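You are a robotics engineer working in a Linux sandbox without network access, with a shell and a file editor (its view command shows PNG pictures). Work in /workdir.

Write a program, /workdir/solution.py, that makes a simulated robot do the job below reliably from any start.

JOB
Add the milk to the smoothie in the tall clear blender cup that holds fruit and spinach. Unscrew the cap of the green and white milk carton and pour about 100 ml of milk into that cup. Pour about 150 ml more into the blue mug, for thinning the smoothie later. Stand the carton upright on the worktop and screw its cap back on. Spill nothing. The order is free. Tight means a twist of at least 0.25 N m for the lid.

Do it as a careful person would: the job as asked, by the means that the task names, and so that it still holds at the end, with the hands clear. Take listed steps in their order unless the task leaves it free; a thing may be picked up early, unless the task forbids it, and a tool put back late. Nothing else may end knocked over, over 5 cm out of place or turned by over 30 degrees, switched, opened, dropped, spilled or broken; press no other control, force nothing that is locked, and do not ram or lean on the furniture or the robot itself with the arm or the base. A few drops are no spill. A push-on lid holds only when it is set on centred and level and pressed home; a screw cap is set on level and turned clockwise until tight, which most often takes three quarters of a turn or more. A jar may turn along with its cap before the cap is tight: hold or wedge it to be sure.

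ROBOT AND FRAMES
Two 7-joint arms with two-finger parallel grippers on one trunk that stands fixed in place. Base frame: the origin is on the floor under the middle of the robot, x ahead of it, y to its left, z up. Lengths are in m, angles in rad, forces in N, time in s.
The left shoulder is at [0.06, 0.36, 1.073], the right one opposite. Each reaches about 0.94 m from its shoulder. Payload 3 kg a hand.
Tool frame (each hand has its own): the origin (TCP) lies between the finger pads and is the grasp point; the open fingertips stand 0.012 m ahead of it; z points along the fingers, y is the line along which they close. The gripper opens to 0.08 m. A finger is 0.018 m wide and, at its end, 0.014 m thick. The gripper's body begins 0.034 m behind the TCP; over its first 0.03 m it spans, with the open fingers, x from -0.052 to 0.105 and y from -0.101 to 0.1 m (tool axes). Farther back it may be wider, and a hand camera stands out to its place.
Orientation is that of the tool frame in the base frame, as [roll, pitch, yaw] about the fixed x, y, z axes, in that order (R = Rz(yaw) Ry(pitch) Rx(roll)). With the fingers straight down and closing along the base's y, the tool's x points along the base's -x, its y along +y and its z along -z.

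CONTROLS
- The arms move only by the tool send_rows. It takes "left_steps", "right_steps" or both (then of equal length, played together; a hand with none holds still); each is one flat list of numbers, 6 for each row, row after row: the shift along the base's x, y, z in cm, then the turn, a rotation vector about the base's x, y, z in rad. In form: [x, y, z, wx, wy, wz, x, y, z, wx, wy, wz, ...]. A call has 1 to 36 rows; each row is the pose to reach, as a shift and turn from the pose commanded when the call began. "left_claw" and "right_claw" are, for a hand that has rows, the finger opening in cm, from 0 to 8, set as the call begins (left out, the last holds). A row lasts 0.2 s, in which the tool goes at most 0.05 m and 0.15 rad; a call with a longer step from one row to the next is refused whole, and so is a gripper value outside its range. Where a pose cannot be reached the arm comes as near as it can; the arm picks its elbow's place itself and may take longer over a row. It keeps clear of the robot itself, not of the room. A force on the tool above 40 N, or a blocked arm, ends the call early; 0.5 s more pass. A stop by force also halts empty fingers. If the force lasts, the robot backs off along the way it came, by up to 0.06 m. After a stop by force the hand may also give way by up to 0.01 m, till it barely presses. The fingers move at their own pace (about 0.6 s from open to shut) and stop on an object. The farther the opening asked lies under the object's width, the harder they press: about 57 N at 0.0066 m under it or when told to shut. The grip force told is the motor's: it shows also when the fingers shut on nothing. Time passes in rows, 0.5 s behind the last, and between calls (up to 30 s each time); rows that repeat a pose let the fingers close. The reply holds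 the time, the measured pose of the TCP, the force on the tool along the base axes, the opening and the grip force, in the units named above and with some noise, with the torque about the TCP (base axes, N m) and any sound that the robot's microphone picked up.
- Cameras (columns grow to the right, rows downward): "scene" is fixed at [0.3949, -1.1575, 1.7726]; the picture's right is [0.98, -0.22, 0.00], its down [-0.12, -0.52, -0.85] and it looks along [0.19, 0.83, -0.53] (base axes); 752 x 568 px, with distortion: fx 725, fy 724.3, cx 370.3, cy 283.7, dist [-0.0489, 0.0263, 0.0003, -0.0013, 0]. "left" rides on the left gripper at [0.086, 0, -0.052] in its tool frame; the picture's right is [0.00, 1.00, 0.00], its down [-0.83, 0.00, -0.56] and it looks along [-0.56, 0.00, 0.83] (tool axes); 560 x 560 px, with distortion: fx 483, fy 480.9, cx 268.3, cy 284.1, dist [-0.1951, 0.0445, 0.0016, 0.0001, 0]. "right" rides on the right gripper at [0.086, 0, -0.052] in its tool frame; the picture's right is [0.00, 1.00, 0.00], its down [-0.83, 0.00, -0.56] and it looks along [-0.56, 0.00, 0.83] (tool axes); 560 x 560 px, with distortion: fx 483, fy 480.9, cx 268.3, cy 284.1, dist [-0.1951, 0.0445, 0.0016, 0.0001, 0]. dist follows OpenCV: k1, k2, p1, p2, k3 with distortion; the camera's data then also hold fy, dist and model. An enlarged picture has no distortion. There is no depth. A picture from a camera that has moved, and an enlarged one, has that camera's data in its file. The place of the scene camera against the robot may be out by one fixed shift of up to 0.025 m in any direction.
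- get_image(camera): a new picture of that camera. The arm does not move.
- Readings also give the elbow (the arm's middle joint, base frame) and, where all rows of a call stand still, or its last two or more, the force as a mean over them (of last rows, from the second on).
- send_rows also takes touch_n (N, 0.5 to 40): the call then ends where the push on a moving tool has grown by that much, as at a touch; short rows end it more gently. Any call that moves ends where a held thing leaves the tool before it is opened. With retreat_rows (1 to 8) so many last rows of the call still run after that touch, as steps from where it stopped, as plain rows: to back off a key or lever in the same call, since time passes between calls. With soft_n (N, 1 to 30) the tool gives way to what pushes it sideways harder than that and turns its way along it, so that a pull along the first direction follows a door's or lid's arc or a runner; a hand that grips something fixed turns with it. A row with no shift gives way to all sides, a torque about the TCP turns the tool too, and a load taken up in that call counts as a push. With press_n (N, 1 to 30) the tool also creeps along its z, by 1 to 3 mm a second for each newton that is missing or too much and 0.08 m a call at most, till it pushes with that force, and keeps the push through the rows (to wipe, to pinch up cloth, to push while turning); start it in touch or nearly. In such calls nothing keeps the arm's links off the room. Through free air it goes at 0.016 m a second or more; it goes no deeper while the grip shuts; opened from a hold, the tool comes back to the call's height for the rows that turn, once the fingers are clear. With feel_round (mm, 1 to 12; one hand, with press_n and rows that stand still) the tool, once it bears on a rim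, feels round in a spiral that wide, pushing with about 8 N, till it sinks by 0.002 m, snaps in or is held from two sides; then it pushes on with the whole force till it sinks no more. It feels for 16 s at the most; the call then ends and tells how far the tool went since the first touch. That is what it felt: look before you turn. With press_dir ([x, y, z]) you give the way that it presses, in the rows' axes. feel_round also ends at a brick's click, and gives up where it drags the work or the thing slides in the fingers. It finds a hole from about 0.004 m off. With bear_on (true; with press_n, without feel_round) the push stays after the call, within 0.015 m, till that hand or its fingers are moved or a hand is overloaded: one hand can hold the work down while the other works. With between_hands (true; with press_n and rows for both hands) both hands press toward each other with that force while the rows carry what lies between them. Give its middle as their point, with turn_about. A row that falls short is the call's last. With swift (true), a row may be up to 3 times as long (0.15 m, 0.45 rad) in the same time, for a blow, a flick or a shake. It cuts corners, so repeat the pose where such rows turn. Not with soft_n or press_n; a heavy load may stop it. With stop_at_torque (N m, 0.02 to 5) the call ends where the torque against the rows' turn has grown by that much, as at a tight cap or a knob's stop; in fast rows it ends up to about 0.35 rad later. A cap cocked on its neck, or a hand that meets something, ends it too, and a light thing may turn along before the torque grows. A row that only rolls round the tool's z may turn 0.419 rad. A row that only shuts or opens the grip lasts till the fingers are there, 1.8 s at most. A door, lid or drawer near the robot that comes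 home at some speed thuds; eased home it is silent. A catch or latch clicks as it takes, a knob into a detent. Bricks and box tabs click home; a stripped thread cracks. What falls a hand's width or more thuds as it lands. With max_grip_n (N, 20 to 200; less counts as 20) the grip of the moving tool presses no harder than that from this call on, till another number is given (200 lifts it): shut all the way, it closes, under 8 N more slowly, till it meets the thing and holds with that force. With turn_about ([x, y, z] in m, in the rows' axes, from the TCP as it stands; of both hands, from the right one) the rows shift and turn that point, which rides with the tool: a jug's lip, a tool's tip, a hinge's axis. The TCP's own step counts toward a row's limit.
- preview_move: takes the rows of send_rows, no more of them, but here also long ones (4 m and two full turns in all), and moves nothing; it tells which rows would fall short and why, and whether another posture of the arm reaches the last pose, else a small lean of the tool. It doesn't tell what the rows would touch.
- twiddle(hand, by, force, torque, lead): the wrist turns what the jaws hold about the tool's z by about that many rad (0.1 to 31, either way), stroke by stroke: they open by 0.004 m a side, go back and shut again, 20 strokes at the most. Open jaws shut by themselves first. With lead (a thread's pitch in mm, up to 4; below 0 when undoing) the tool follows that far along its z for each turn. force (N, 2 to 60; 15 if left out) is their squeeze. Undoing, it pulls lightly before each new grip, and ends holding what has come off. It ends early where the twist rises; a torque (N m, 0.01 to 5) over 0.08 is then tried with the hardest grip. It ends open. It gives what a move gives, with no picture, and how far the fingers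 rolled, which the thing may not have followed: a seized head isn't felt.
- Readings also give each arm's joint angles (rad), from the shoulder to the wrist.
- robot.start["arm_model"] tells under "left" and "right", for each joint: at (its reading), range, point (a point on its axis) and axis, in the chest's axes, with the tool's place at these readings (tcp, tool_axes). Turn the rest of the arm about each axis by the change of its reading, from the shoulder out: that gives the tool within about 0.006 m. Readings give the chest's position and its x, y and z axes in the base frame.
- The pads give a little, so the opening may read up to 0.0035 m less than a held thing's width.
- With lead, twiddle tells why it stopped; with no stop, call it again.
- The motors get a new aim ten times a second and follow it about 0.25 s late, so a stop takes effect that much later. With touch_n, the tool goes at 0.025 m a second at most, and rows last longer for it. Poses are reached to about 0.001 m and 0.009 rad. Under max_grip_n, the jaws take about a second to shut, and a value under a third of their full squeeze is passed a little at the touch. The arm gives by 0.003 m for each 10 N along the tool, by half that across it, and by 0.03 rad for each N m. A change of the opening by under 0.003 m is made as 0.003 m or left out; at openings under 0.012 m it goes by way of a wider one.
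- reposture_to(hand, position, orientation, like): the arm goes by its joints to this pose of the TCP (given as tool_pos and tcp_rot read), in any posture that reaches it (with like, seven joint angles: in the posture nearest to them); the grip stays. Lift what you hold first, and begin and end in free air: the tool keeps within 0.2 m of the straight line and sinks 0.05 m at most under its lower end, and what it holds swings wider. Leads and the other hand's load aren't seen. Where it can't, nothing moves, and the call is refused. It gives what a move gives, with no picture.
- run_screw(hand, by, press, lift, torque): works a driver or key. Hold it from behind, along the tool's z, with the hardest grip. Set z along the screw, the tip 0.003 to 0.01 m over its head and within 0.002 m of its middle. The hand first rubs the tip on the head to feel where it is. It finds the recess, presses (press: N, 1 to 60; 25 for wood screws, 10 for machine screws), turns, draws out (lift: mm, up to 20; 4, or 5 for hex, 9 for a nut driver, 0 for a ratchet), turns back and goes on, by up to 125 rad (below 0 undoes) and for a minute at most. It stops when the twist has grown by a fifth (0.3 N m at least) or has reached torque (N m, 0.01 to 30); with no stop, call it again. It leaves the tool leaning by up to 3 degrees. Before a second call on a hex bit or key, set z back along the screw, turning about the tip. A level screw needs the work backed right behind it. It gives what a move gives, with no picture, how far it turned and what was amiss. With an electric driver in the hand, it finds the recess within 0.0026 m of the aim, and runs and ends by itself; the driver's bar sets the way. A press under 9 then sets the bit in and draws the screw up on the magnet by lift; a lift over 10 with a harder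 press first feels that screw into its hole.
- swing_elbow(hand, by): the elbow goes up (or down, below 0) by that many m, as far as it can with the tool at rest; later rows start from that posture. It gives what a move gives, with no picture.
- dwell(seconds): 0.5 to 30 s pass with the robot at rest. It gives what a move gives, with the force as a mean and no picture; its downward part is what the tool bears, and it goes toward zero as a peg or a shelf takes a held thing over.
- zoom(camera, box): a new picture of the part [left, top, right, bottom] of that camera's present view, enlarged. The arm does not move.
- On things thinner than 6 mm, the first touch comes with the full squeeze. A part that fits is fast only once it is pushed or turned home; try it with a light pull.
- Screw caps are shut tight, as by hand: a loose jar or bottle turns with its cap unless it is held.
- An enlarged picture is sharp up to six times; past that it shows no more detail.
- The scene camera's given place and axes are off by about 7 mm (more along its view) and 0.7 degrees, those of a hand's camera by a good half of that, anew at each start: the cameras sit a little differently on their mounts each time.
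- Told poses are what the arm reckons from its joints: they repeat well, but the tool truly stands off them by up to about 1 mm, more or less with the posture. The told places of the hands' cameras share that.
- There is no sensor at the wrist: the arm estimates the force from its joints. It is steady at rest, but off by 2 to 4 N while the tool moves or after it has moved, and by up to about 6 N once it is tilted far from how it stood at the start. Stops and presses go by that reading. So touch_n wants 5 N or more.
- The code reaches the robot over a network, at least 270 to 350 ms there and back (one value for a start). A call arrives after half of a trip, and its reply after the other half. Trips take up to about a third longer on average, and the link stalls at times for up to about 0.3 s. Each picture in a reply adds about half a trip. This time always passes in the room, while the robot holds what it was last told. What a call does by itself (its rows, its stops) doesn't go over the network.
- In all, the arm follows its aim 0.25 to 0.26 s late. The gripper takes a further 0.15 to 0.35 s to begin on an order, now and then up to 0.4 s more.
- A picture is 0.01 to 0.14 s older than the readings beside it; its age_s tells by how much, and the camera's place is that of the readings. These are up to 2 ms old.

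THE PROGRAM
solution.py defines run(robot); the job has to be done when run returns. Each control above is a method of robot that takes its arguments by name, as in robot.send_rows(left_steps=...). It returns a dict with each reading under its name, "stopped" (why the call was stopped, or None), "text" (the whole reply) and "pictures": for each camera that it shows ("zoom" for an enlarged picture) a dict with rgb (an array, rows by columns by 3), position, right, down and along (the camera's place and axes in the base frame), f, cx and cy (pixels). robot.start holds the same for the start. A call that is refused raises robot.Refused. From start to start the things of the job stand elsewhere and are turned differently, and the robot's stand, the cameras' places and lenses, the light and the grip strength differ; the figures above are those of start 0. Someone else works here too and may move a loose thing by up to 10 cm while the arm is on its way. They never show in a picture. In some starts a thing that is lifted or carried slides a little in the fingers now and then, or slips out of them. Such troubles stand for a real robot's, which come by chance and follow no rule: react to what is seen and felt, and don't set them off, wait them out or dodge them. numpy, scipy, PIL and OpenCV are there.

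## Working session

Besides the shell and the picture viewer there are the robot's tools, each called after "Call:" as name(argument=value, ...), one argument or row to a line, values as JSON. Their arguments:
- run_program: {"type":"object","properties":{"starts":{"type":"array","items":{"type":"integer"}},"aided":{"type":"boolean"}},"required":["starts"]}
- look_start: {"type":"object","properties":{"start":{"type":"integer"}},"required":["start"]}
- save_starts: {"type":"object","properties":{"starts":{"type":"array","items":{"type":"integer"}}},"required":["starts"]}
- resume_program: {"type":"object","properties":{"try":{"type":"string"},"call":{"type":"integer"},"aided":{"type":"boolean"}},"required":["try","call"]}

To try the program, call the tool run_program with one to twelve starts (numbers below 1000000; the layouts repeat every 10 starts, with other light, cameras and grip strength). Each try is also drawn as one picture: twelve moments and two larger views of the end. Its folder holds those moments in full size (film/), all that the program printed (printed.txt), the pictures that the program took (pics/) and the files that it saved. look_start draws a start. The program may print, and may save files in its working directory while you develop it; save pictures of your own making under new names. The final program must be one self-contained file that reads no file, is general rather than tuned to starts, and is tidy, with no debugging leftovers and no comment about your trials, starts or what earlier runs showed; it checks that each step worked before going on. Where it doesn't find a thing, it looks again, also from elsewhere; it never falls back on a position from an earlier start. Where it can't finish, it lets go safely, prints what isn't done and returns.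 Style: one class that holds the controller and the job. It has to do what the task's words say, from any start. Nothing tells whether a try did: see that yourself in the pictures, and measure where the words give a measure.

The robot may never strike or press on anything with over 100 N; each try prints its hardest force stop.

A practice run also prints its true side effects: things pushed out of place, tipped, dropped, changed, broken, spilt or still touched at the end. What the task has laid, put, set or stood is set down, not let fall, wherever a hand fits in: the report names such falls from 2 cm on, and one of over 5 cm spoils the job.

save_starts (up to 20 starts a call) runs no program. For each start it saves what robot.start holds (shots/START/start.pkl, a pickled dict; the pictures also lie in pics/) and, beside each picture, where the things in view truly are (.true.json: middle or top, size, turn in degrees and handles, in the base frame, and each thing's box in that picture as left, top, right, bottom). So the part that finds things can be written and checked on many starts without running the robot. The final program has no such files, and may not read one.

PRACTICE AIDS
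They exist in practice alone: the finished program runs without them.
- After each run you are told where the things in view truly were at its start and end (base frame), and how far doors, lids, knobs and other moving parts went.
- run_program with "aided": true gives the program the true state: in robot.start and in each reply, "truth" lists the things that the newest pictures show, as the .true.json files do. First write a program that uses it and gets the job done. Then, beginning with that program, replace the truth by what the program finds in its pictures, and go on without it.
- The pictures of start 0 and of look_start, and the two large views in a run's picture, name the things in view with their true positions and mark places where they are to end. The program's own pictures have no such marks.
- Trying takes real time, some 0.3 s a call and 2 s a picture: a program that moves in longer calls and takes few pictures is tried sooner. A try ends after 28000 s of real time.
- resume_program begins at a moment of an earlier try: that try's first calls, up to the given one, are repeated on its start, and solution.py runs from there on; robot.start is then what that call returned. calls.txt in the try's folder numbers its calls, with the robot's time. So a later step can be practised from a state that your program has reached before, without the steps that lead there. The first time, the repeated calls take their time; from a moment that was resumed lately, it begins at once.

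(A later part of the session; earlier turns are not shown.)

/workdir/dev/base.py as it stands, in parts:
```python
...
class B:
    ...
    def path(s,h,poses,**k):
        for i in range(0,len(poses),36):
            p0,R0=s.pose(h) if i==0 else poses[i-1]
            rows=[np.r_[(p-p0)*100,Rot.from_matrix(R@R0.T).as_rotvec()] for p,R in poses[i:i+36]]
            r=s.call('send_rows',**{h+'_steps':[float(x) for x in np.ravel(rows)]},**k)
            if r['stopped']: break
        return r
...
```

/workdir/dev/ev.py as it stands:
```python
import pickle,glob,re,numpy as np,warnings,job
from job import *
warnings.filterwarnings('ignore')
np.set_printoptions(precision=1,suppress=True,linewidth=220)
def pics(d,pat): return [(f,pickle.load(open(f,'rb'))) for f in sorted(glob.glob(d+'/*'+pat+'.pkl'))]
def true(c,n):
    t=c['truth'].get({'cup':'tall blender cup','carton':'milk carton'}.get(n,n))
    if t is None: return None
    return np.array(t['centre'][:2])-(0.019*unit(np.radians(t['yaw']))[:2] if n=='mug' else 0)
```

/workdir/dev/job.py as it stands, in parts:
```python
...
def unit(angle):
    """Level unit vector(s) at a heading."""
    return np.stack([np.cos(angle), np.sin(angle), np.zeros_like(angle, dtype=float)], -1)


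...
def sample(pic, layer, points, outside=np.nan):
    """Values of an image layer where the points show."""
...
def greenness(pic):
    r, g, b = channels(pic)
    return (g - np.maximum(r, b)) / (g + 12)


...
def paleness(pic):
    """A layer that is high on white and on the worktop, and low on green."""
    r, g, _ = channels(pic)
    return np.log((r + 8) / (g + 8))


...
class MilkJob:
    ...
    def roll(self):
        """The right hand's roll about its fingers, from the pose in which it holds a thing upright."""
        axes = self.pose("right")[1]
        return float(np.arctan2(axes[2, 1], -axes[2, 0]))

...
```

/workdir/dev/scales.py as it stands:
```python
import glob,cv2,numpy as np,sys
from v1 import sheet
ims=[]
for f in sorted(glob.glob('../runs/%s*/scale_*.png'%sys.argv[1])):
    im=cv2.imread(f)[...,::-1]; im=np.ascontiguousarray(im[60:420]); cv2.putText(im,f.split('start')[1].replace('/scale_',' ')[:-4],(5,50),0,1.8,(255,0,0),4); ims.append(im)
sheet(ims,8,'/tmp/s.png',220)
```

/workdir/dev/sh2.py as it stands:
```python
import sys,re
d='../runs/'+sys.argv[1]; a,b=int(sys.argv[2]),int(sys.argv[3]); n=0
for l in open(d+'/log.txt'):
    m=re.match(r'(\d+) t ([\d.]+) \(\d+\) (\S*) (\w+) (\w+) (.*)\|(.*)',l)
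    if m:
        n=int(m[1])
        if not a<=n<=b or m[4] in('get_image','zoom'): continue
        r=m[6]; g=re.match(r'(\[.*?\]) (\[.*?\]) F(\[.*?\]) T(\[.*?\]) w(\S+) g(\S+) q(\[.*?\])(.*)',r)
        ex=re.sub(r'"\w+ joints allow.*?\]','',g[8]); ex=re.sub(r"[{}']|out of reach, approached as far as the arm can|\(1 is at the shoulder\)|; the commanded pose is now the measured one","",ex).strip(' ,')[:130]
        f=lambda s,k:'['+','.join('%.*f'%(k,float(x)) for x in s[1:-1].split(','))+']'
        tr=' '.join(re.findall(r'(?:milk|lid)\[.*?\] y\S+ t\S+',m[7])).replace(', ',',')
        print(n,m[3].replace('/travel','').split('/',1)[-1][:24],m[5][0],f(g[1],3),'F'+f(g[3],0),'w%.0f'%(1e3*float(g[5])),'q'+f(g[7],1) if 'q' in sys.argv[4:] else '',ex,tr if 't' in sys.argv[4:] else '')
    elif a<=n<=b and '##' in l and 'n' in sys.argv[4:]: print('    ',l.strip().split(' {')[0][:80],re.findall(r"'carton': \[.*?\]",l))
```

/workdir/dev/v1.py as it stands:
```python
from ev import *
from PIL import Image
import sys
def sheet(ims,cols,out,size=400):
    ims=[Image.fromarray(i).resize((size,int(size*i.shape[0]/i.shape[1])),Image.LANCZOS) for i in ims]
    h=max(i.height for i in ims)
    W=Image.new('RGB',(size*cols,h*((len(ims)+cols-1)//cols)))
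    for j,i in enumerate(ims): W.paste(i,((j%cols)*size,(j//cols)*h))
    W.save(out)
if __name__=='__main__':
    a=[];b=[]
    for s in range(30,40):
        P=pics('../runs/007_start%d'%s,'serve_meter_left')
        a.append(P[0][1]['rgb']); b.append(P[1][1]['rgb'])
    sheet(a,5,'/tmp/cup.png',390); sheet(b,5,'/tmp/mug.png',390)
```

Call:
run_program(
  starts=[70,71,72,73,74,75,76,77,78,79],
  aided=true,
)

```text
start 70: the program ran to its end; ended at 464 s after 206 calls; force stops 1, the hardest at 40 N; side effects: avocado piece was pushed out of place; spinach leaf was pushed out of place; mango chunk was pushed out of place; spinach leaf was pushed out of place; spinach leaf was pushed out of place; spinach leaf was pushed out of place; picture: runs/011_start70/film.png
truly, at the start (base frame, m): milk carton middle [0.634, -0.488, 1.016], turned -69.0 degrees; tall blender cup middle [0.856, -0.001, 0.969], turned -75.0 degrees; mug middle [0.602, 0.237, 0.947], turned 173.0 degrees; worktop top [0.86, -0.14, 0.9], turned -90.0 degrees; lid middle [0.634, -0.488, 1.131], turned -69.0 degrees
truly, at the end (base frame, m): milk carton middle [0.561, 0.531, 1.016], turned -72.0 degrees; tall blender cup middle [0.852, -0.008, 0.969], turned -66.0 degrees; mug middle [0.605, 0.239, 0.947], turned 175.0 degrees; worktop top [0.86, -0.14, 0.9], turned -90.0 degrees; lid middle [0.561, 0.531, 1.131], turned 17.0 degrees
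truly, parts that move: pulse key slides from 0 (shut) to 4 (open) mm: -0 at the start, -0 to -0 on the way, -0 at the end; honey lid turns from 0 (shut) to 165 (open) degrees: 123.2 at the start, 123.2 to 123.2 on the way, 123.2 at the end; speed dial turns from 0 (shut) to 110 (open) degrees: 0 at the start, 0 to 0 on the way, 0 at the end; safety collar slides from 0 (shut) to 2 (open) mm: -0 at the start, -0 to -0 on the way, -0 at the end; kitchen scale tare button slides from 0 (shut) to 2 (open) mm: -0 at the start, -0 to -0 on the way, -0 at the end; top drawer slides from 0 (shut) to 615 (open) mm: 0 at the start, 0 to 0 on the way, 0 at the end; second drawer slides from 0 (shut) to 615 (open) mm: 0 at the start, 0 to 0 on the way, 0 at the end
error [-0.287 -0.446] added (0, 0)
send_rows off [1. 0.] z 1.134 tilt 1 tcp [0.5709, 0.0016, 1.1425] None {'the left tool went since the first touch': [-0.0003, 0.0009, 0.0001]}
twiddle off [0. 1.] z 1.131 tilt 1 tcp [0.571, 0.0032, 1.1404] the twist at the wrist rose to the torque asked for {'fingers rolled': 4.52, 'strokes': 4}
Done: about 100 ml of 100 ml of milk went into the cup.
Done: about 149 ml of 150 ml of milk went into the mug.
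The carton is closed.
ended t 307.8 wall 2251
left 509

start 71: the program ran to its end; ended at 469 s after 216 calls; force stops 1, the hardest at 40 N; side effects: spinach leaf was pushed out of place; spinach leaf was pushed out of place; spinach leaf was pushed out of place; spinach leaf was pushed out of place; spinach leaf was pushed out of place; spinach leaf was pushed out of place; picture: runs/011_start71/film.png
truly, at the start (base frame, m): milk carton middle [0.691, -0.01, 1.016], turned -154.0 degrees; tall blender cup middle [0.856, 0.049, 0.969], turned -75.0 degrees; mug middle [0.67, 0.264, 0.947], turned 65.0 degrees; worktop top [0.86, -0.09, 0.9], turned -90.0 degrees; lid middle [0.691, -0.01, 1.131], turned -154.0 degrees
truly, at the end (base frame, m): tall blender cup middle [0.852, 0.044, 0.969], turned -76.0 degrees; mug middle [0.672, 0.266, 0.947], turned 63.0 degrees; worktop top [0.86, -0.09, 0.9], turned -90.0 degrees
truly, parts that move: pulse key slides from 0 (shut) to 4 (open) mm: -0 at the start, -0 to -0 on the way, -0 at the end; speed dial turns from 0 (shut) to 110 (open) degrees: 0 at the start, 0 to 0 on the way, 0 at the end; safety collar slides from 0 (shut) to 2 (open) mm: -0 at the start, -0 to -0 on the way, -0 at the end; honey lid turns from 0 (shut) to 165 (open) degrees: 123.2 at the start, 123.2 to 123.2 on the way, 123.2 at the end; kitchen scale tare button slides from 0 (shut) to 2 (open) mm: -0 at the start, -0 to -0 on the way, -0 at the end; top drawer slides from 0 (shut) to 615 (open) mm: 0 at the start, 0 to 0 on the way, 0 at the end; second drawer slides from 0 (shut) to 615 (open) mm: 0 at the start, 0 to 0 on the way, 0 at the end; drive coupling turns from 0 (shut) to 360 (open)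 degrees: -0 at the start, -0 to -0 on the way, -0 at the end
error [-1.07  -1.404] added (2, 0)
send_rows off [1. 3.] z 1.135 tilt 1 tcp [0.5736, 0.0043, 1.1424] None {'the left tool went since the first touch': [-0.0013, 0.0061, -0.004]}
twiddle off [1. 3.] z 1.131 tilt 1 tcp [0.5727, 0.0014, 1.1395] the twist at the wrist rose to the torque asked for {'fingers rolled': 4.52, 'strokes': 4}
Done: about 99 ml of 100 ml of milk went into the cup.
Done: about 151 ml of 150 ml of milk went into the mug.
The carton is closed.
ended t 312.5 wall 2741
left 391

start 72: the program ran to its end; ended at 486 s after 215 calls; force stops 2, the hardest at 40 N; side effects: mango chunk was pushed out of place; avocado piece was pushed out of place; mango chunk was pushed out of place; spinach leaf was pushed out of place; spinach leaf was pushed out of place; spinach leaf was pushed out of place; picture: runs/011_start72/film.png
truly, at the start (base frame, m): milk carton middle [0.634, -0.011, 1.016], turned 57.0 degrees; tall blender cup middle [0.806, 0.099, 0.969], turned -75.0 degrees; mug middle [0.575, 0.43, 0.947], turned 18.0 degrees; worktop top [0.81, -0.04, 0.9], turned -90.0 degrees; lid middle [0.634, -0.011, 1.131], turned 57.0 degrees
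truly, at the end (base frame, m): milk carton middle [0.514, 0.63, 1.016], turned 31.0 degrees; tall blender cup middle [0.803, 0.092, 0.969], turned -75.0 degrees; mug middle [0.575, 0.429, 0.947], turned 18.0 degrees; worktop top [0.81, -0.04, 0.9], turned -90.0 degrees
truly, parts that move: pulse key slides from 0 (shut) to 4 (open) mm: -0 at the start, -0 to -0 on the way, -0 at the end; speed dial turns from 0 (shut) to 110 (open) degrees: 0 at the start, 0 to 0 on the way, 0 at the end; kitchen scale tare button slides from 0 (shut) to 2 (open) mm: -0 at the start, -0 to -0 on the way, -0 at the end; honey lid turns from 0 (shut) to 165 (open) degrees: 123.2 at the start, 123.2 to 123.2 on the way, 123.2 at the end; safety collar slides from 0 (shut) to 2 (open) mm: -0 at the start, -0 to -0 on the way, -0 at the end; drive coupling turns from 0 (shut) to 360 (open) degrees: -0 at the start, -0 to -0 on the way, -0 at the end
error [-0.776 -0.376] added (-2, 0)
send_rows off [ 1. -2.] z 1.135 tilt 1 tcp [0.5725, -0.0071, 1.1417] None {'the left tool went since the first touch': [0.0026, -0.0048, -0.004]}
twiddle off [0. 0.] z 1.131 tilt 0 tcp [0.5724, -0.0057, 1.1389] the twist at the wrist rose to the torque asked for {'fingers rolled': 4.538, 'strokes': 4}
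Done: about 101 ml of 100 ml of milk went into the cup.
Done: about 149 ml of 150 ml of milk went into the mug.
The carton is closed.
ended t 333.4 wall 2638
left 381

start 73: the program ran to its end; ended at 471 s after 212 calls; force stops 1, the hardest at 48 N; side effects: spinach leaf was pushed out of place; spinach leaf was pushed out of place; spinach leaf was pushed out of place; spinach leaf was pushed out of place; spinach leaf was pushed out of place; spinach leaf was pushed out of place; picture: runs/011_start73/film.png
truly, at the start (base frame, m): milk carton middle [0.679, -0.092, 1.016], turned 26.0 degrees; tall blender cup middle [0.806, -0.001, 0.969], turned -75.0 degrees; mug middle [0.59, 0.08, 0.947], turned 75.0 degrees; worktop top [0.81, -0.14, 0.9], turned -90.0 degrees; lid middle [0.679, -0.092, 1.131], turned 26.0 degrees
truly, at the end (base frame, m): tall blender cup middle [0.804, -0.006, 0.969], turned -76.0 degrees; mug middle [0.587, 0.079, 0.947], turned 76.0 degrees; worktop top [0.81, -0.14, 0.9], turned -90.0 degrees
truly, parts that move: kitchen scale tare button slides from 0 (shut) to 2 (open) mm: -0 at the start, -0 to -0 on the way, -0 at the end; pulse key slides from 0 (shut) to 4 (open) mm: -0 at the start, -0 to -0 on the way, -0 at the end
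error [ 0.486 -0.172] added (0, 2)
send_rows off [-1. -2.] z 1.134 tilt 1 tcp [0.5385, -0.0841, 1.1419] None {'the left tool went since the first touch': [-0.0034, -0.0052, -0.0041]}
twiddle off [ 0. -1.] z 1.131 tilt 0 tcp [0.5404, -0.0842, 1.1385] the twist at the wrist rose to the torque asked for {'fingers rolled': 4.608, 'strokes': 4}
Done: about 101 ml of 100 ml of milk went into the cup.
Done: about 149 ml of 150 ml of milk went into the mug.
The carton is closed.
ended t 317.2 wall 2737
left 416

start 74: the program ran to its end; ended at 532 s after 237 calls; force stops 4, the hardest at 45 N; side effects: mango chunk was pushed out of place; spinach leaf was pushed out of place; spinach leaf was pushed out of place; mango chunk was pushed out of place; spinach leaf was pushed out of place; mango chunk was pushed out of place; picture: runs/011_start74/film.png
truly, at the start (base frame, m): milk carton middle [0.64, -0.408, 1.016], turned -39.0 degrees; tall blender cup middle [0.906, 0.048, 0.969], turned -75.0 degrees; mug middle [0.685, -0.02, 0.947], turned 5.0 degrees; worktop top [0.91, -0.09, 0.9], turned -90.0 degrees; lid middle [0.64, -0.408, 1.131], turned -39.0 degrees
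truly, at the end (base frame, m): milk carton middle [0.606, 0.581, 1.016], turned 23.0 degrees; tall blender cup middle [0.904, 0.043, 0.969], turned -58.0 degrees; mug middle [0.686, -0.023, 0.947], turned 2.0 degrees; worktop top [0.91, -0.09, 0.9], turned -90.0 degrees
truly, parts that move: honey lid turns from 0 (shut) to 165 (open) degrees: 123.2 at the start, 123.2 to 123.2 on the way, 123.2 at the end; pulse key slides from 0 (shut) to 4 (open) mm: -0 at the start, -0 to -0 on the way, -0 at the end; speed dial turns from 0 (shut) to 110 (open) degrees: 0 at the start, 0 to 0 on the way, 0 at the end; safety collar slides from 0 (shut) to 2 (open) mm: -0 at the start, -0 to -0 on the way, -0 at the end; kitchen scale tare button slides from 0 (shut) to 2 (open) mm: -0 at the start, -0 to -0 on the way, -0 at the end; mixing rotor turns from 0 (shut) to 360 (open) degrees: -0 at the start, -0 to -0 on the way, -0 at the end
error [-1.476 -0.246] added (3, 0)
send_rows off [1. 2.] z 1.134 tilt 1 tcp [0.5924, -0.0753, 1.1435] None {'the left tool went since the first touch': [-0.0017, 0.0039, -0.0039], 'stops so far': '2, the hardest at 45 N'}
twiddle off [ 0. -1.] z 1.131 tilt 0 tcp [0.5907, -0.078, 1.1393] the twist at the wrist rose to the torque asked for {'stops so far': '2, the hardest at 45 N', 'fingers rolled': 4.782, 'strokes': 4}
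Done: about 101 ml of 100 ml of milk went into the cup.
Done: about 151 ml of 150 ml of milk went into the mug.
The carton is closed.
ended t 364.9 wall 2711
left 612

start 75: the program ran to its end; ended at 478 s after 218 calls; force stops 2, the hardest at 40 N; side effects: spinach leaf was pushed out of place; avocado piece was pushed out of place; spinach leaf was pushed out of place; spinach leaf was pushed out of place; spinach leaf was pushed out of place; spinach leaf was pushed out of place; picture: runs/011_start75/film.png
truly, at the start (base frame, m): milk carton middle [0.56, -0.295, 1.016], turned -170.0 degrees; tall blender cup middle [0.856, 0.048, 0.969], turned -75.0 degrees; mug middle [0.566, 0.334, 0.947], turned 157.0 degrees; worktop top [0.86, -0.09, 0.9], turned -90.0 degrees; lid middle [0.56, -0.295, 1.131], turned -170.0 degrees
truly, at the end (base frame, m): milk carton middle [0.565, 0.58, 1.016], turned -155.0 degrees; tall blender cup middle [0.853, 0.037, 0.969], turned -71.0 degrees; mug middle [0.566, 0.332, 0.947], turned 159.0 degrees; worktop top [0.86, -0.09, 0.9], turned -90.0 degrees
truly, parts that move: kitchen scale tare button slides from 0 (shut) to 2 (open) mm: -0 at the start, -0 to -0 on the way, -0 at the end; top drawer slides from 0 (shut) to 615 (open) mm: 0 at the start, 0 to 0 on the way, 0 at the end; pulse key slides from 0 (shut) to 4 (open) mm: -0 at the start, -0 to -0 on the way, -0 at the end
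error [-1.163  0.364] added (-3, 0)
send_rows off [-2. -1.] z 1.135 tilt 1 tcp [0.5638, -0.0016, 1.1428] None {'the left tool went since the first touch': [-0.0014, -0.002, -0.0038]}
twiddle off [0. 0.] z 1.131 tilt 0 tcp [0.5671, 0.0015, 1.1405] the twist at the wrist rose to the torque asked for {'fingers rolled': 4.52, 'strokes': 4}
Done: about 99 ml of 100 ml of milk went into the cup.
Done: about 149 ml of 150 ml of milk went into the mug.
The carton is closed.
ended t 321.2 wall 2650
left 377

start 76: the program ran to its end; ended at 463 s after 200 calls; force stops 2, the hardest at 40 N; side effects: spinach leaf was pushed out of place; spinach leaf was pushed out of place; spinach leaf was pushed out of place; spinach leaf was pushed out of place; mango chunk was pushed out of place; spinach leaf was pushed out of place; picture: runs/011_start76/film.png
truly, at the start (base frame, m): milk carton middle [0.522, -0.236, 1.016], turned -101.0 degrees; tall blender cup middle [0.856, 0.099, 0.969], turned -75.0 degrees; mug middle [0.611, 0.283, 0.947], turned 27.0 degrees; worktop top [0.86, -0.04, 0.9], turned -90.0 degrees; lid middle [0.522, -0.236, 1.131], turned -101.0 degrees
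truly, at the end (base frame, m): tall blender cup middle [0.852, 0.089, 0.969], turned -74.0 degrees; mug middle [0.612, 0.281, 0.947], turned 25.0 degrees; worktop top [0.86, -0.04, 0.9], turned -90.0 degrees
truly, parts that move: honey lid turns from 0 (shut) to 165 (open) degrees: 123.2 at the start, 123.2 to 123.2 on the way, 123.2 at the end; pulse key slides from 0 (shut) to 4 (open) mm: -0 at the start, -0 to -0 on the way, -0 at the end; speed dial turns from 0 (shut) to 110 (open) degrees: 0 at the start, 0 to 0 on the way, 0 at the end; safety collar slides from 0 (shut) to 2 (open) mm: -0 at the start, -0 to -0 on the way, -0 at the end; kitchen scale tare button slides from 0 (shut) to 2 (open) mm: -0 at the start, -0 to -0 on the way, -0 at the end; top drawer slides from 0 (shut) to 615 (open) mm: 0 at the start, 0 to 0 on the way, 0 at the end; drive coupling turns from 0 (shut) to 360 (open) degrees: -0 at the start, -0 to -0 on the way, -0 at the end; second drawer slides from 0 (shut) to 615 (open) mm: 0 at the start, 0 to 0 on the way, 0 at the end
error [-0.578  1.219] added (0, -3)
send_rows off [ 2. -2.] z 1.135 tilt 1 tcp [0.5704, -0.0017, 1.1419] None {'the left tool went since the first touch': [0.0031, 0.0003, -0.004]}
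twiddle off [1. 0.] z 1.131 tilt 1 tcp [0.5694, -0.0012, 1.1387] the twist at the wrist rose to the torque asked for {'fingers rolled': 4.625, 'strokes': 4}
Done: about 102 ml of 100 ml of milk went into the cup.
Done: about 151 ml of 150 ml of milk went into the mug.
The carton is closed.
ended t 303.9 wall 2303
left 597

start 77: the program ran to its end; ended at 471 s after 214 calls; force stops 2, the hardest at 40 N; side effects: spinach leaf was pushed out of place; tall cup was pushed out of place; spinach leaf was pushed out of place; spinach leaf was pushed out of place; mango chunk was pushed out of place; spinach leaf was pushed out of place; picture: runs/011_start77/film.png
truly, at the start (base frame, m): milk carton middle [0.73, -0.347, 1.016], turned 21.0 degrees; tall blender cup middle [0.906, -0.001, 0.969], turned -75.0 degrees; mug middle [0.63, 0.272, 0.947], turned -59.0 degrees; worktop top [0.91, -0.14, 0.9], turned -90.0 degrees; lid middle [0.73, -0.347, 1.131], turned 21.0 degrees
truly, at the end (base frame, m): milk carton middle [0.616, 0.53, 1.016], turned 20.0 degrees; tall blender cup middle [0.916, -0.002, 0.97], turned -112.0 degrees; mug middle [0.632, 0.275, 0.947], turned -57.0 degrees; worktop top [0.91, -0.14, 0.9], turned -90.0 degrees
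truly, parts that move: kitchen scale tare button slides from 0 (shut) to 2 (open) mm: -0 at the start, -0 to -0 on the way, -0 at the end; top drawer slides from 0 (shut) to 615 (open) mm: 0 at the start, 0 to 0 on the way, 0 at the end; pulse key slides from 0 (shut) to 4 (open) mm: -0 at the start, -0 to -0 on the way, -0 at the end; honey lid turns from 0 (shut) to 165 (open) degrees: 123.2 at the start, 123.2 to 123.2 on the way, 123.2 at the end
error [ 0.455 -0.454] added (0, 0)
send_rows off [1. 0.] z 1.134 tilt 0 tcp [0.61, 0.0001, 1.142] None {'the left tool went since the first touch': [0.0001, 0.0005, -0.0044]}
twiddle off [0. 0.] z 1.131 tilt 0 tcp [0.6102, -0.001, 1.1396] the twist at the wrist rose to the torque asked for {'fingers rolled': 4.52, 'strokes': 4}
Done: about 104 ml of 100 ml of milk went into the cup.
Done: about 151 ml of 150 ml of milk went into the mug.
The carton is closed.
ended t 313.4 wall 2563
left 428

start 78: the program ran to its end; ended at 444 s after 198 calls; force stops 2, the hardest at 40 N; side effects: spinach leaf was pushed out of place; mango chunk was pushed out of place; spinach leaf was pushed out of place; spinach leaf was pushed out of place; spinach leaf was pushed out of place; spinach leaf was pushed out of place; picture: runs/011_start78/film.png
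truly, at the start (base frame, m): milk carton middle [0.739, -0.186, 1.016], turned 37.0 degrees; tall blender cup middle [0.856, 0.049, 0.969], turned -75.0 degrees; mug middle [0.539, 0.308, 0.947], turned -58.0 degrees; worktop top [0.86, -0.09, 0.9], turned -90.0 degrees; lid middle [0.739, -0.186, 1.131], turned 37.0 degrees; spinach leaf middle [0.844, 0.054, 1.0], turned -81.0 degrees; spinach leaf middle [0.856, 0.074, 1.0], turned 31.0 degrees; spinach leaf middle [0.855, 0.066, 0.995], turned 1.0 degrees; spinach leaf middle [0.859, 0.045, 1.008], turned 46.0 degrees; spinach leaf middle [0.843, 0.047, 0.987], turned 86.0 degrees; spinach leaf middle [0.859, 0.03, 1.006], turned -41.0 degrees; spinach leaf middle [0.865, 0.04, 0.996], turned -179.0 degrees; spinach leaf middle [0.837, 0.035, 0.975], turned 123.0 degrees; spinach leaf middle [0.871, 0.053, 0.994], turned -117.0 degrees
truly, at the end (base frame, m): tall blender cup middle [0.852, 0.04, 0.969], turned -77.0 degrees; mug middle [0.539, 0.31, 0.947], turned -60.0 degrees; worktop top [0.86, -0.09, 0.9], turned -90.0 degrees
truly, parts that move: speed dial turns from 0 (shut) to 110 (open) degrees: 0 at the start, 0 to 0 on the way, 0 at the end; pulse key slides from 0 (shut) to 4 (open) mm: -0 at the start, -0 to -0 on the way, -0 at the end; kitchen scale tare button slides from 0 (shut) to 2 (open) mm: -0 at the start, -0 to -0 on the way, -0 at the end; top drawer slides from 0 (shut) to 615 (open) mm: 0 at the start, 0 to 0 on the way, 0 at the end
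error [0.513 1.384] added (2.5, 2.5)
send_rows off [3. 1.] z 1.135 tilt 1 tcp [0.5736, 0.0024, 1.1418] None {'the left tool went since the first touch': [-0.0003, -0.0007, -0.0042]}
twiddle off [1. 1.] z 1.131 tilt 1 tcp [0.5725, 0.0004, 1.1387] the twist at the wrist rose to the torque asked for {'fingers rolled': 4.52, 'strokes': 4}
Done: about 101 ml of 100 ml of milk went into the cup.
Done: about 150 ml of 150 ml of milk went into the mug.
The carton is closed.
ended t 292.8 wall 2096
left 627

start 79: the program ran to its end; ended at 448 s after 198 calls; force stops 1, the hardest at 40 N; side effects: spinach leaf was pushed out of place; spinach leaf was pushed out of place; mango chunk was pushed out of place; spinach leaf was pushed out of place; spinach leaf was pushed out of place; spinach leaf was pushed out of place; picture: runs/011_start79/film.png
truly, at the start (base frame, m): milk carton middle [0.635, -0.213, 1.016], turned 84.0 degrees; tall blender cup middle [0.856, 0.049, 0.969], turned -75.0 degrees; mug middle [0.627, 0.307, 0.947], turned 65.0 degrees; worktop top [0.86, -0.09, 0.9], turned -90.0 degrees; lid middle [0.635, -0.213, 1.131], turned 84.0 degrees
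truly, at the end (base frame, m): tall blender cup middle [0.851, 0.039, 0.969], turned -78.0 degrees; mug middle [0.627, 0.307, 0.947], turned 67.0 degrees; worktop top [0.86, -0.09, 0.9], turned -90.0 degrees
truly, parts that move: pulse key slides from 0 (shut) to 4 (open) mm: -0 at the start, -0 to -0 on the way, -0 at the end; kitchen scale tare button slides from 0 (shut) to 2 (open) mm: -0 at the start, -0 to -0 on the way, -0 at the end; honey lid turns from 0 (shut) to 165 (open) degrees: 123.2 at the start, 123.2 to 123.2 on the way, 123.2 at the end; top drawer slides from 0 (shut) to 615 (open) mm: 0 at the start, 0 to 0 on the way, 0 at the end; safety collar slides from 0 (shut) to 2 (open) mm: -0 at the start, -0 to -0 on the way, -0 at the end; speed dial turns from 0 (shut) to 110 (open) degrees: 0 at the start, 0 to 0 on the way, 0 at the end; drive coupling turns from 0 (shut) to 360 (open) degrees: -0 at the start, -0 to -0 on the way, -0 at the end
error [ 0.393 -0.032] added (0, 0)
send_rows off [1. 0.] z 1.134 tilt 1 tcp [0.5703, -0.0007, 1.1429] None {'the left tool went since the first touch': [0.0002, -0.0005, 0.0001]}
twiddle off [ 1. -1.] z 1.131 tilt 1 tcp [0.57, -0.0005, 1.1401] the twist at the wrist rose to the torque asked for {'fingers rolled': 4.52, 'strokes': 4}
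Done: about 100 ml of 100 ml of milk went into the cup.
Done: about 149 ml of 150 ml of milk went into the mug.
The carton is closed.
ended t 297.0 wall 2192
left 616
```

```bash
cd /workdir/dev; python3 scales.py 011; for r in ../runs/011_*; do echo "$(basename $r): $(grep "passed its limit" $r/log.txt | awk '{print $1":"$5}' | tr '\n' ' ')"; done; python3 slides.py 011
```

```text
011_start70: 162:weigh/carry 
011_start71: 172:weigh/carry 
011_start72: 171:weigh/carry 172:weigh/carry 
011_start73: 168:weigh/carry 
011_start74: 96:serve/carry/carry 98:stand_carton/carry/carry 193:weigh/carry 194:weigh/carry 
011_start75: 174:weigh/carry 175:weigh/carry 
011_start76: 156:weigh/carry 157:weigh/carry 
011_start77: 170:weigh/carry 171:weigh/carry 
011_start78: 154:weigh/carry 155:weigh/carry 
011_start79: 154:weigh/carry 
_start71 
   42 t108 go left lid slid [-4. -1. -0.] tilt 0.0 w0.0263
   97 t184 watch left lid slid [ 2. -2.  0.] tilt 2.0 w0.0263
   137 t237 hover left lid slid [-2.  1. -0.] tilt 0.0 w0.0263
_start74 
   94 t194 serve right milk slid [71.  0. -3.] tilt 1.0 w0.066
   96 t197 serve right milk slid [-2. -1. -2.] tilt 23.0 w0.0663
   98 t201 stand_carton right milk slid [2. 1. 2.] tilt 1.0 w0.066
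```

View /tmp/s.png

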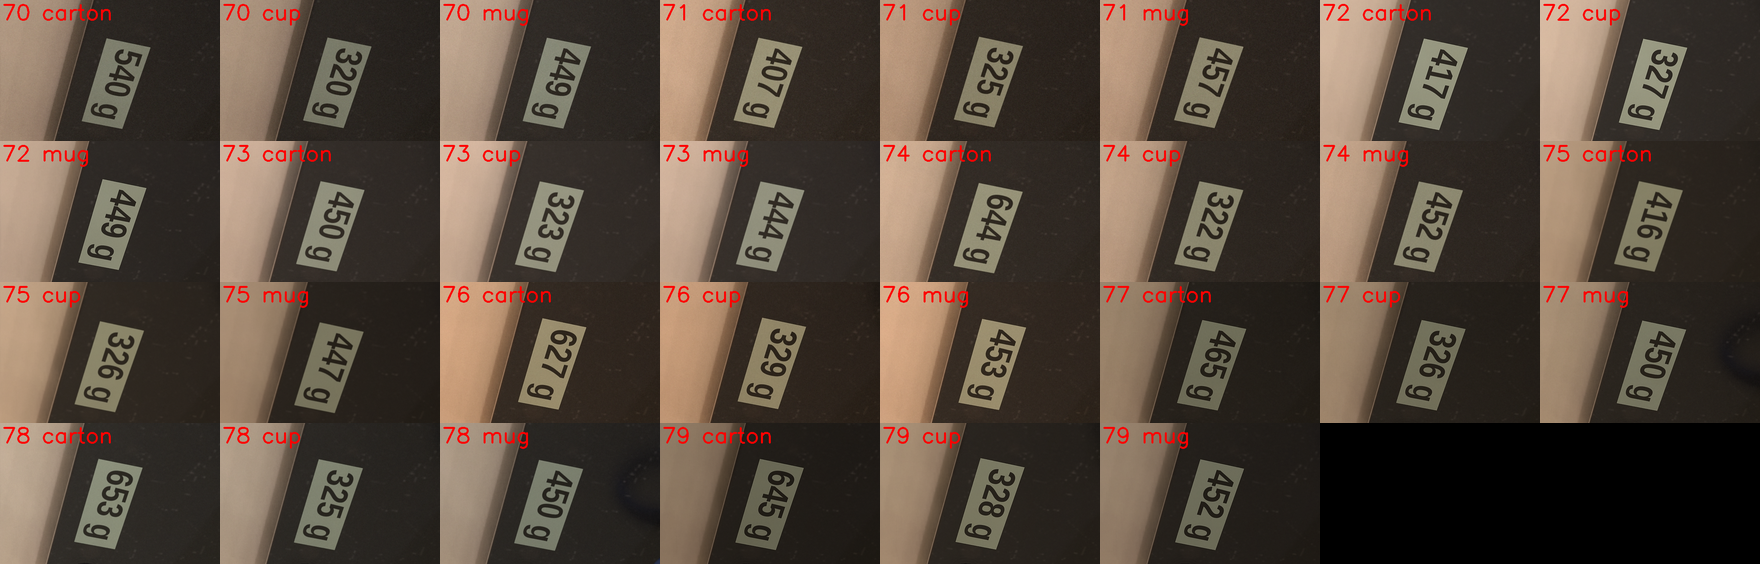

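```bash
cd /workdir/dev; python3 sh2.py 011_start74 88 112 t n | sed 's/stopped: "*stopped in row/row/; s/lid\[.*//' | cut -c1-230; grep "^9[4-8] " ../runs/011_start74/log.txt | grep -o "mug\[[^]]*\] y[^ ]* t[^ ]*"; cat > /tmp/a.py <<'E'
import sys; sys.path.insert(0,'/workdir/dev')
from v1 import *
a=[]
for s in (70,71,72,73,74):
    P=pics('../runs/011_start%d'%s,'carry_right')
    print(s,[f.split('/')[-1][:12] for f,p in P])
    for i in (0,1,2,3,4,5,7,8,9): a.append(P[i][1]['rgb'])
sheet(a,9,'/tmp/s.png',210)
E
python3 /tmp/a.py
```

```text
88 close_from_side/set_claw r [0.593,-0.086,1.026] F[1,0,2] w67   milk[0.593,-0.082,1.017] y-1.0 t1 
     ## glance['left'] -> 0.0025257141977374 ["'carton': [0.5955, -0.082]"]
     ## choose_pour['mug'] -> 1.4311699866353502 ["'carton': [0.5955, -0.082]"]
90 move_watcher l [0.667,0.094,1.225] F[-1,-2,-0] w26   milk[0.594,-0.082,1.017] y-1.0 t1 
     ## measure_vessel['mug'] -> 0.010121590566882019 ["'carton': [0.5955, -0.082]"]
     ## drift['mug'] -> 0.010121590566882019 ["'carton': [0.5955, -0.082]"]
94 carry/carry r [0.593,-0.087,1.131] F[1,0,-9] w66   milk[0.593,-0.086,1.051] y-2.0 t1 
96 carry/carry r [0.585,-0.059,1.089] F[1,0,-4] w66  row 11 (right hand): the force on the tool passed its limit at 44 N (the readings are from after the stop), ,  milk[0.554,-0.055,1.017] y-5.0 t23 
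98 carry/carry r [0.592,-0.081,1.097] F[2,1,-1] w66  row 14 (right hand): the force on the tool passed its limit at 45 N (the readings are from after the stop), ,  milk[0.59,-0.079,1.017] y-1.0 t1 
100 stand_carton/lower_carto r [0.592,-0.082,1.097] F[2,0,-3] w66  row 5 (right hand): the force on the tool changed by as much as was asked; the commanded pose now lies on the milk[0.591,-0.079,1.017] y-1.0 t1 
     ## lower_carton[] -> 0.07089999999999996 ["'carton': [0.5955, -0.082]"]
101 move_watcher l [0.599,-0.082,1.195] F[0,0,-0] w26  stops so far: 2, the hardest at 45 N milk[0.591,-0.079,1.017] y-1.0 t1 
     ## glance['left'] -> 0.0013382610559148792 ["'carton': [0.5947, -0.0809]"]
103 release_carton/set_claw r [0.592,-0.082,1.097] F[1,-0,-0] w80  stops so far: 2, the hardest at 45 N milk[0.59,-0.078,1.016] y-1.0 t0 
104 release_carton r [0.591,-0.167,1.095] F[2,0,1] w80  stops so far: 2, the hardest at 45 N milk[0.59,-0.078,1.016] y-1.0 t0 
105 move_watcher l [0.599,-0.081,1.195] F[-0,-1,-1] w26  stops so far: 2, the hardest at 45 N milk[0.59,-0.078,1.016] y-1.0 t0 
     ## glance['left'] -> 0.003996358915529244 ["'carton': [0.5912, -0.0789]"]
107 close_from_side r [0.591,-0.139,1.024] F[2,-1,2] w80  stops so far: 2, the hardest at 45 N milk[0.59,-0.078,1.016] y-1.0 t0 
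     ## glance['left'] -> 4.335267376831626e-05 ["'carton': [0.5913, -0.0789]"]
109 hold_from_side/close_fro r [0.591,-0.084,1.026] F[2,0,1] w80  stops so far: 2, the hardest at 45 N milk[0.59,-0.078,1.016] y-1.0 t0 
110 close_from_side/set_claw r [0.591,-0.084,1.026] F[2,1,1] w67  stops so far: 2, the hardest at 45 N milk[0.591,-0.078,1.017] y0.0 t0 
     ## glance['left'] -> 0.0022470267330037662 ["'carton': [0.5935, -0.0789]"]
     ## choose_pour['mug'] -> 1.4311699866353502 ["'carton': [0.5935, -0.0789]"]
112 move_watcher l [0.658,0.098,1.226] F[0,-0,1] w26  stops so far: 2, the hardest at 45 N milk[0.591,-0.078,1.017] y0.0 t0 
mug[0.685, -0.02, 0.947] y5.0 t0
mug[0.685, -0.02, 0.947] y5.0 t0
mug[0.685, -0.02, 0.947] y5.0 t0
mug[0.685, -0.02, 0.947] y5.0 t0
mug[0.685, -0.02, 0.947] y5.0 t0
70 ['017_carry_by', '019_carry_by', '021_carry_by', '053_serve_ca', '055_serve_ca', '057_serve_ca', '081_serve_ca', '083_stand_ca', '090_serve_ca', '092_serve_ca', '094_serve_ca', '123_serve_ca', '125_stand_ca']
71 ['017_carry_by', '019_carry_by', '021_carry_by', '053_serve_ca', '055_serve_ca', '057_serve_ca', '091_serve_ca', '093_stand_ca', '100_serve_ca', '102_serve_ca', '104_serve_ca', '133_serve_ca', '135_stand_ca']
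72 ['017_carry_by', '019_carry_by', '021_carry_by', '053_serve_ca', '055_serve_ca', '057_serve_ca', '091_serve_ca', '093_stand_ca', '100_serve_ca', '102_serve_ca', '104_serve_ca', '131_serve_ca', '133_stand_ca']
73 ['017_carry_by', '019_carry_by', '021_carry_by', '053_serve_ca', '055_serve_ca', '057_serve_ca', '089_serve_ca', '091_stand_ca', '098_serve_ca', '100_serve_ca', '102_serve_ca', '129_serve_ca', '131_stand_ca']
74 ['017_carry_by', '019_carry_by', '021_carry_by', '053_serve_ca', '055_serve_ca', '057_serve_ca', '075_serve_ca', '077_stand_ca', '093_serve_ca', '095_serve_ca', '097_serve_ca', '099_stand_ca', '115_serve_ca', '117_serve_ca', '119_serve_ca', '150_serve_ca', '152_stand_ca']
```

View /tmp/s.png

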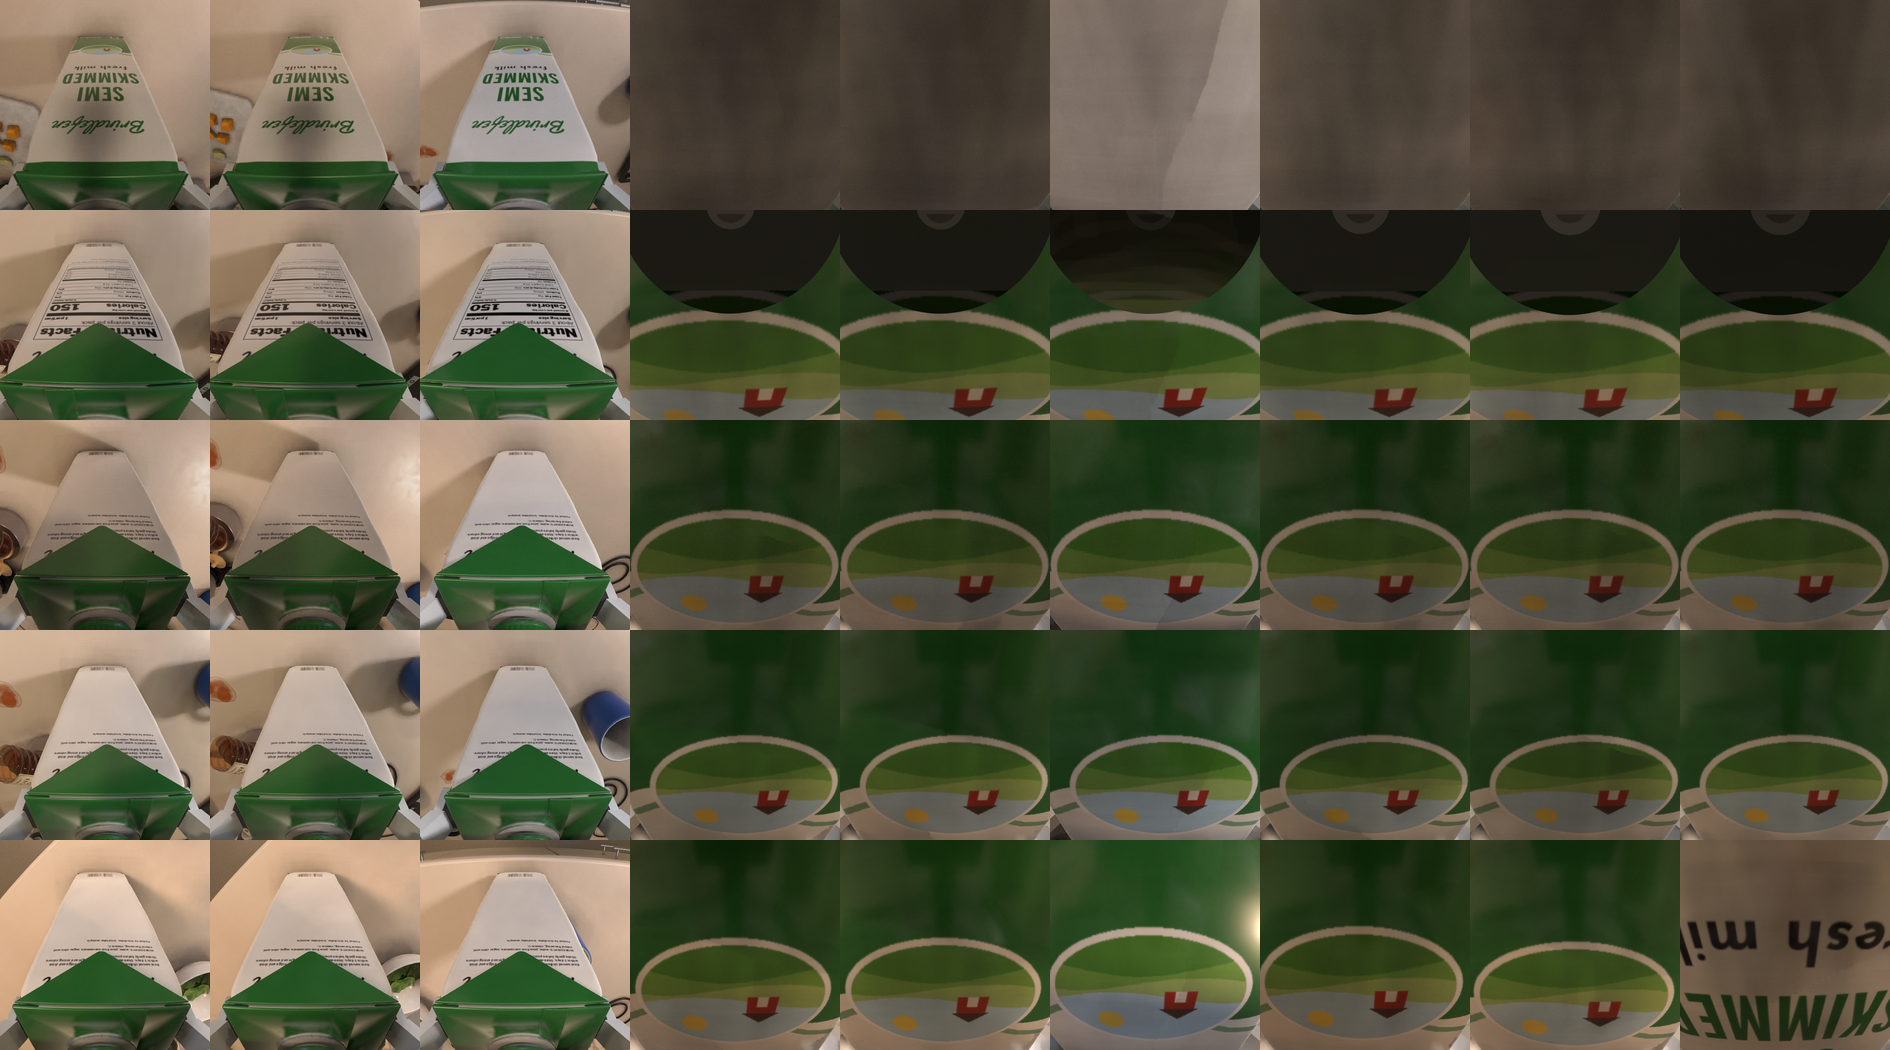

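```bash
cd /workdir/dev; cat > /tmp/a.py <<'E'
import sys; sys.path.insert(0,'/workdir/dev')
from v1 import *
def pat(pic): return cv2.resize(paleness(pic),(140,140),interpolation=cv2.INTER_AREA)
def match(a,b):
    sc=cv2.matchTemplate(b[62:140,32:108],a[70:132,40:100],cv2.TM_CCOEFF_NORMED); i,j=np.unravel_index(sc.argmax(),sc.shape); return '%.2f(%d,%d)'%(sc.max(),i-8,j-8)
for s in range(70,80):
    P=pics('../runs/011_start%d'%s,'carry_right'); Q=[pat(p) for f,p in P]
    p=P[0][1]; y=p['tool'][:,1]; yaw=np.arctan2(y[1],y[0])-QUARTER
    pts=at(p['place']['carton'],TABLE)-CARTON_HALF*unit(yaw)+np.linspace(-.02,.02,9)[:,None,None]*unit(yaw+QUARTER)+np.array([.025,.03,.035])[:,None]*UP
    print(s,'label %.2f'%np.median(sample(p,greenness(p),pts)),'top',*[match(Q[0],q) for q in Q[1:3]],'side std %.2f'%Q[3][70:132,40:100].std(),*[match(Q[3],q) for q in Q[4:]])
    # shifted copy as a stand-in for a slide in the top grip
    print('      top shifted',*[match(Q[0],np.roll(Q[1],-k,0)) for k in (10,12,15,20)])
E
python3 /tmp/a.py
```

```text
70 label 0.00 top 1.00(0,0) 0.99(0,0) side std 0.01 0.13(-8,3) 0.04(-3,0) 0.09(-5,6) 0.15(-7,2) 0.38(1,1) 0.07(-8,0) -0.21(-5,8) -0.18(-8,-7) 0.27(1,4)
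      top shifted 0.85(-8,-1) 0.66(-8,0) 0.43(-8,8) 0.09(-8,8)
71 label -0.13 top 0.99(0,0) 0.92(0,0) side std 0.29 1.00(0,0) 1.00(0,0) 1.00(0,0) 1.00(0,0) 1.00(0,0) 1.00(0,0) 1.00(0,0) 0.99(0,0) 1.00(0,0)
      top shifted 0.85(-8,2) 0.65(-8,6) 0.47(-8,8) 0.24(-8,8)
72 label -0.15 top 0.99(0,0) 0.77(0,0) side std 0.26 1.00(0,0) 1.00(0,0) 1.00(0,0) 1.00(0,0) 1.00(0,0) 1.00(0,0) 1.00(0,0) 1.00(0,0) 1.00(0,0)
      top shifted 0.76(-8,0) 0.49(-8,1) 0.20(-8,3) 0.17(-8,8)
73 label -0.11 top 0.99(0,0) 0.90(0,0) side std 0.25 1.00(0,0) 0.99(0,0) 0.99(0,0) 1.00(0,0) 1.00(0,0) 1.00(0,0) 0.99(0,0) 0.99(0,0) 0.99(0,0)
      top shifted 0.80(-8,0) 0.58(-8,-5) 0.43(-8,-8) 0.27(-8,-8)
74 label -0.14 top 1.00(0,0) 0.99(0,0) side std 0.27 1.00(0,0) 0.96(-3,-1) 0.96(-4,-1) 0.96(-4,-1) 1.00(3,1) -0.27(-8,-6) -0.05(-8,-8) -0.28(-8,5) 0.99(0,-1) 0.99(0,-1) 0.99(0,-1) 0.99(-1,-2) 0.99(-1,-2)
      top shifted 0.82(-8,0) 0.61(-8,1) 0.42(-8,-7) 0.29(-8,8)
75 label -0.18 top 1.00(0,0) 0.98(0,0) side std 0.29 1.00(0,0) 1.00(0,0) 1.00(0,0) 1.00(0,0) 0.99(0,0) 0.99(0,0) 0.99(0,0) 0.99(-1,0) 0.99(-1,0)
      top shifted 0.86(-8,2) 0.68(-8,6) 0.51(-8,8) 0.21(-8,8)
76 label 0.30 top 1.00(0,0) 1.00(0,0) side std 0.01 0.55(-4,3) -0.12(3,7) -0.14(4,-8) 0.55(-1,1) 0.89(0,0) 0.59(0,0) -0.18(1,-8) -0.20(1,-8) 0.62(1,-2)
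      top shifted 0.85(-8,-1) 0.67(-8,-1) 0.44(-8,-2) 0.12(-8,-8)
77 label -0.16 top 1.00(0,0) 0.96(0,0) side std 0.28 1.00(0,0) 1.00(0,0) 1.00(0,0) 1.00(0,0) 1.00(0,0) 1.00(0,0) 0.99(0,0) 0.99(0,0) 1.00(0,0)
      top shifted 0.80(-8,0) 0.56(-8,1) 0.38(-8,8) 0.26(-8,8)
78 label -0.19 top 1.00(0,0) 0.85(0,0) side std 0.27 1.00(0,0) 1.00(0,0) 1.00(0,0) 1.00(0,0) 1.00(0,0) 1.00(0,0) 0.99(0,0) 0.99(0,0) 1.00(0,0)
      top shifted 0.80(-8,1) 0.57(-8,4) 0.44(-8,8) 0.29(-8,8)
79 label 0.05 top 1.00(0,0) 0.99(0,0) side std 0.01 0.05(6,-2) 0.06(0,-7) 0.08(-2,-8) 0.04(-4,6) 0.17(-1,-1) 0.04(5,-8) 0.11(-4,8) 0.15(-7,8) 0.03(6,-7)
      top shifted 0.81(-8,-1) 0.63(-8,-1) 0.41(-8,-2) 0.12(-8,-2)
```

```bash
cd /workdir/dev; cat > /tmp/a.py <<'E'
import sys; sys.path.insert(0,'/workdir/dev')
from v1 import *
for pat,runs in (('carry_by_top_carry_right','011'),('carry_by_top_glance_right','0[01][0189]')):
  out=[]
  for d in sorted(glob.glob('../runs/%s_start*'%runs)):
    P=pics(d,pat)
    if not P: continue
    p=P[0][1]; y=p['tool'][:,1]; yaw=np.arctan2(y[1],y[0])-QUARTER
    pts=at(p['place']['carton'],CARTON_TOP)-CARTON_HALF*unit(yaw)+np.linspace(-.006,.006,5)[:,None,None]*unit(yaw+QUARTER)-np.array([.012,.014,.016,.018])[:,None]*UP
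    out.append('%s:%.2f'%(d[-2:],np.median(sample(p,greenness(p),pts))))
  print(*out)
E
python3 /tmp/a.py
```

```text
70:-0.11 71:0.36 72:0.19 73:0.28 74:0.47 75:0.47 76:-0.06 77:0.37 78:0.18 79:-0.06
40:-0.14 41:0.22 42:0.10 43:0.24 44:0.34 45:0.43 47:0.15 48:0.16 49:-0.14 50:-0.14 51:0.12 52:0.09 53:0.16 55:0.42 57:0.14 58:0.11 59:-0.11 60:-0.18 62:0.11 63:0.16 64:0.38 65:0.37 67:0.15 69:-0.07 70:-0.11 71:0.18 72:0.08 73:0.21 74:0.26 75:0.40 76:-0.00 77:0.17 78:0.15 79:-0.06
```

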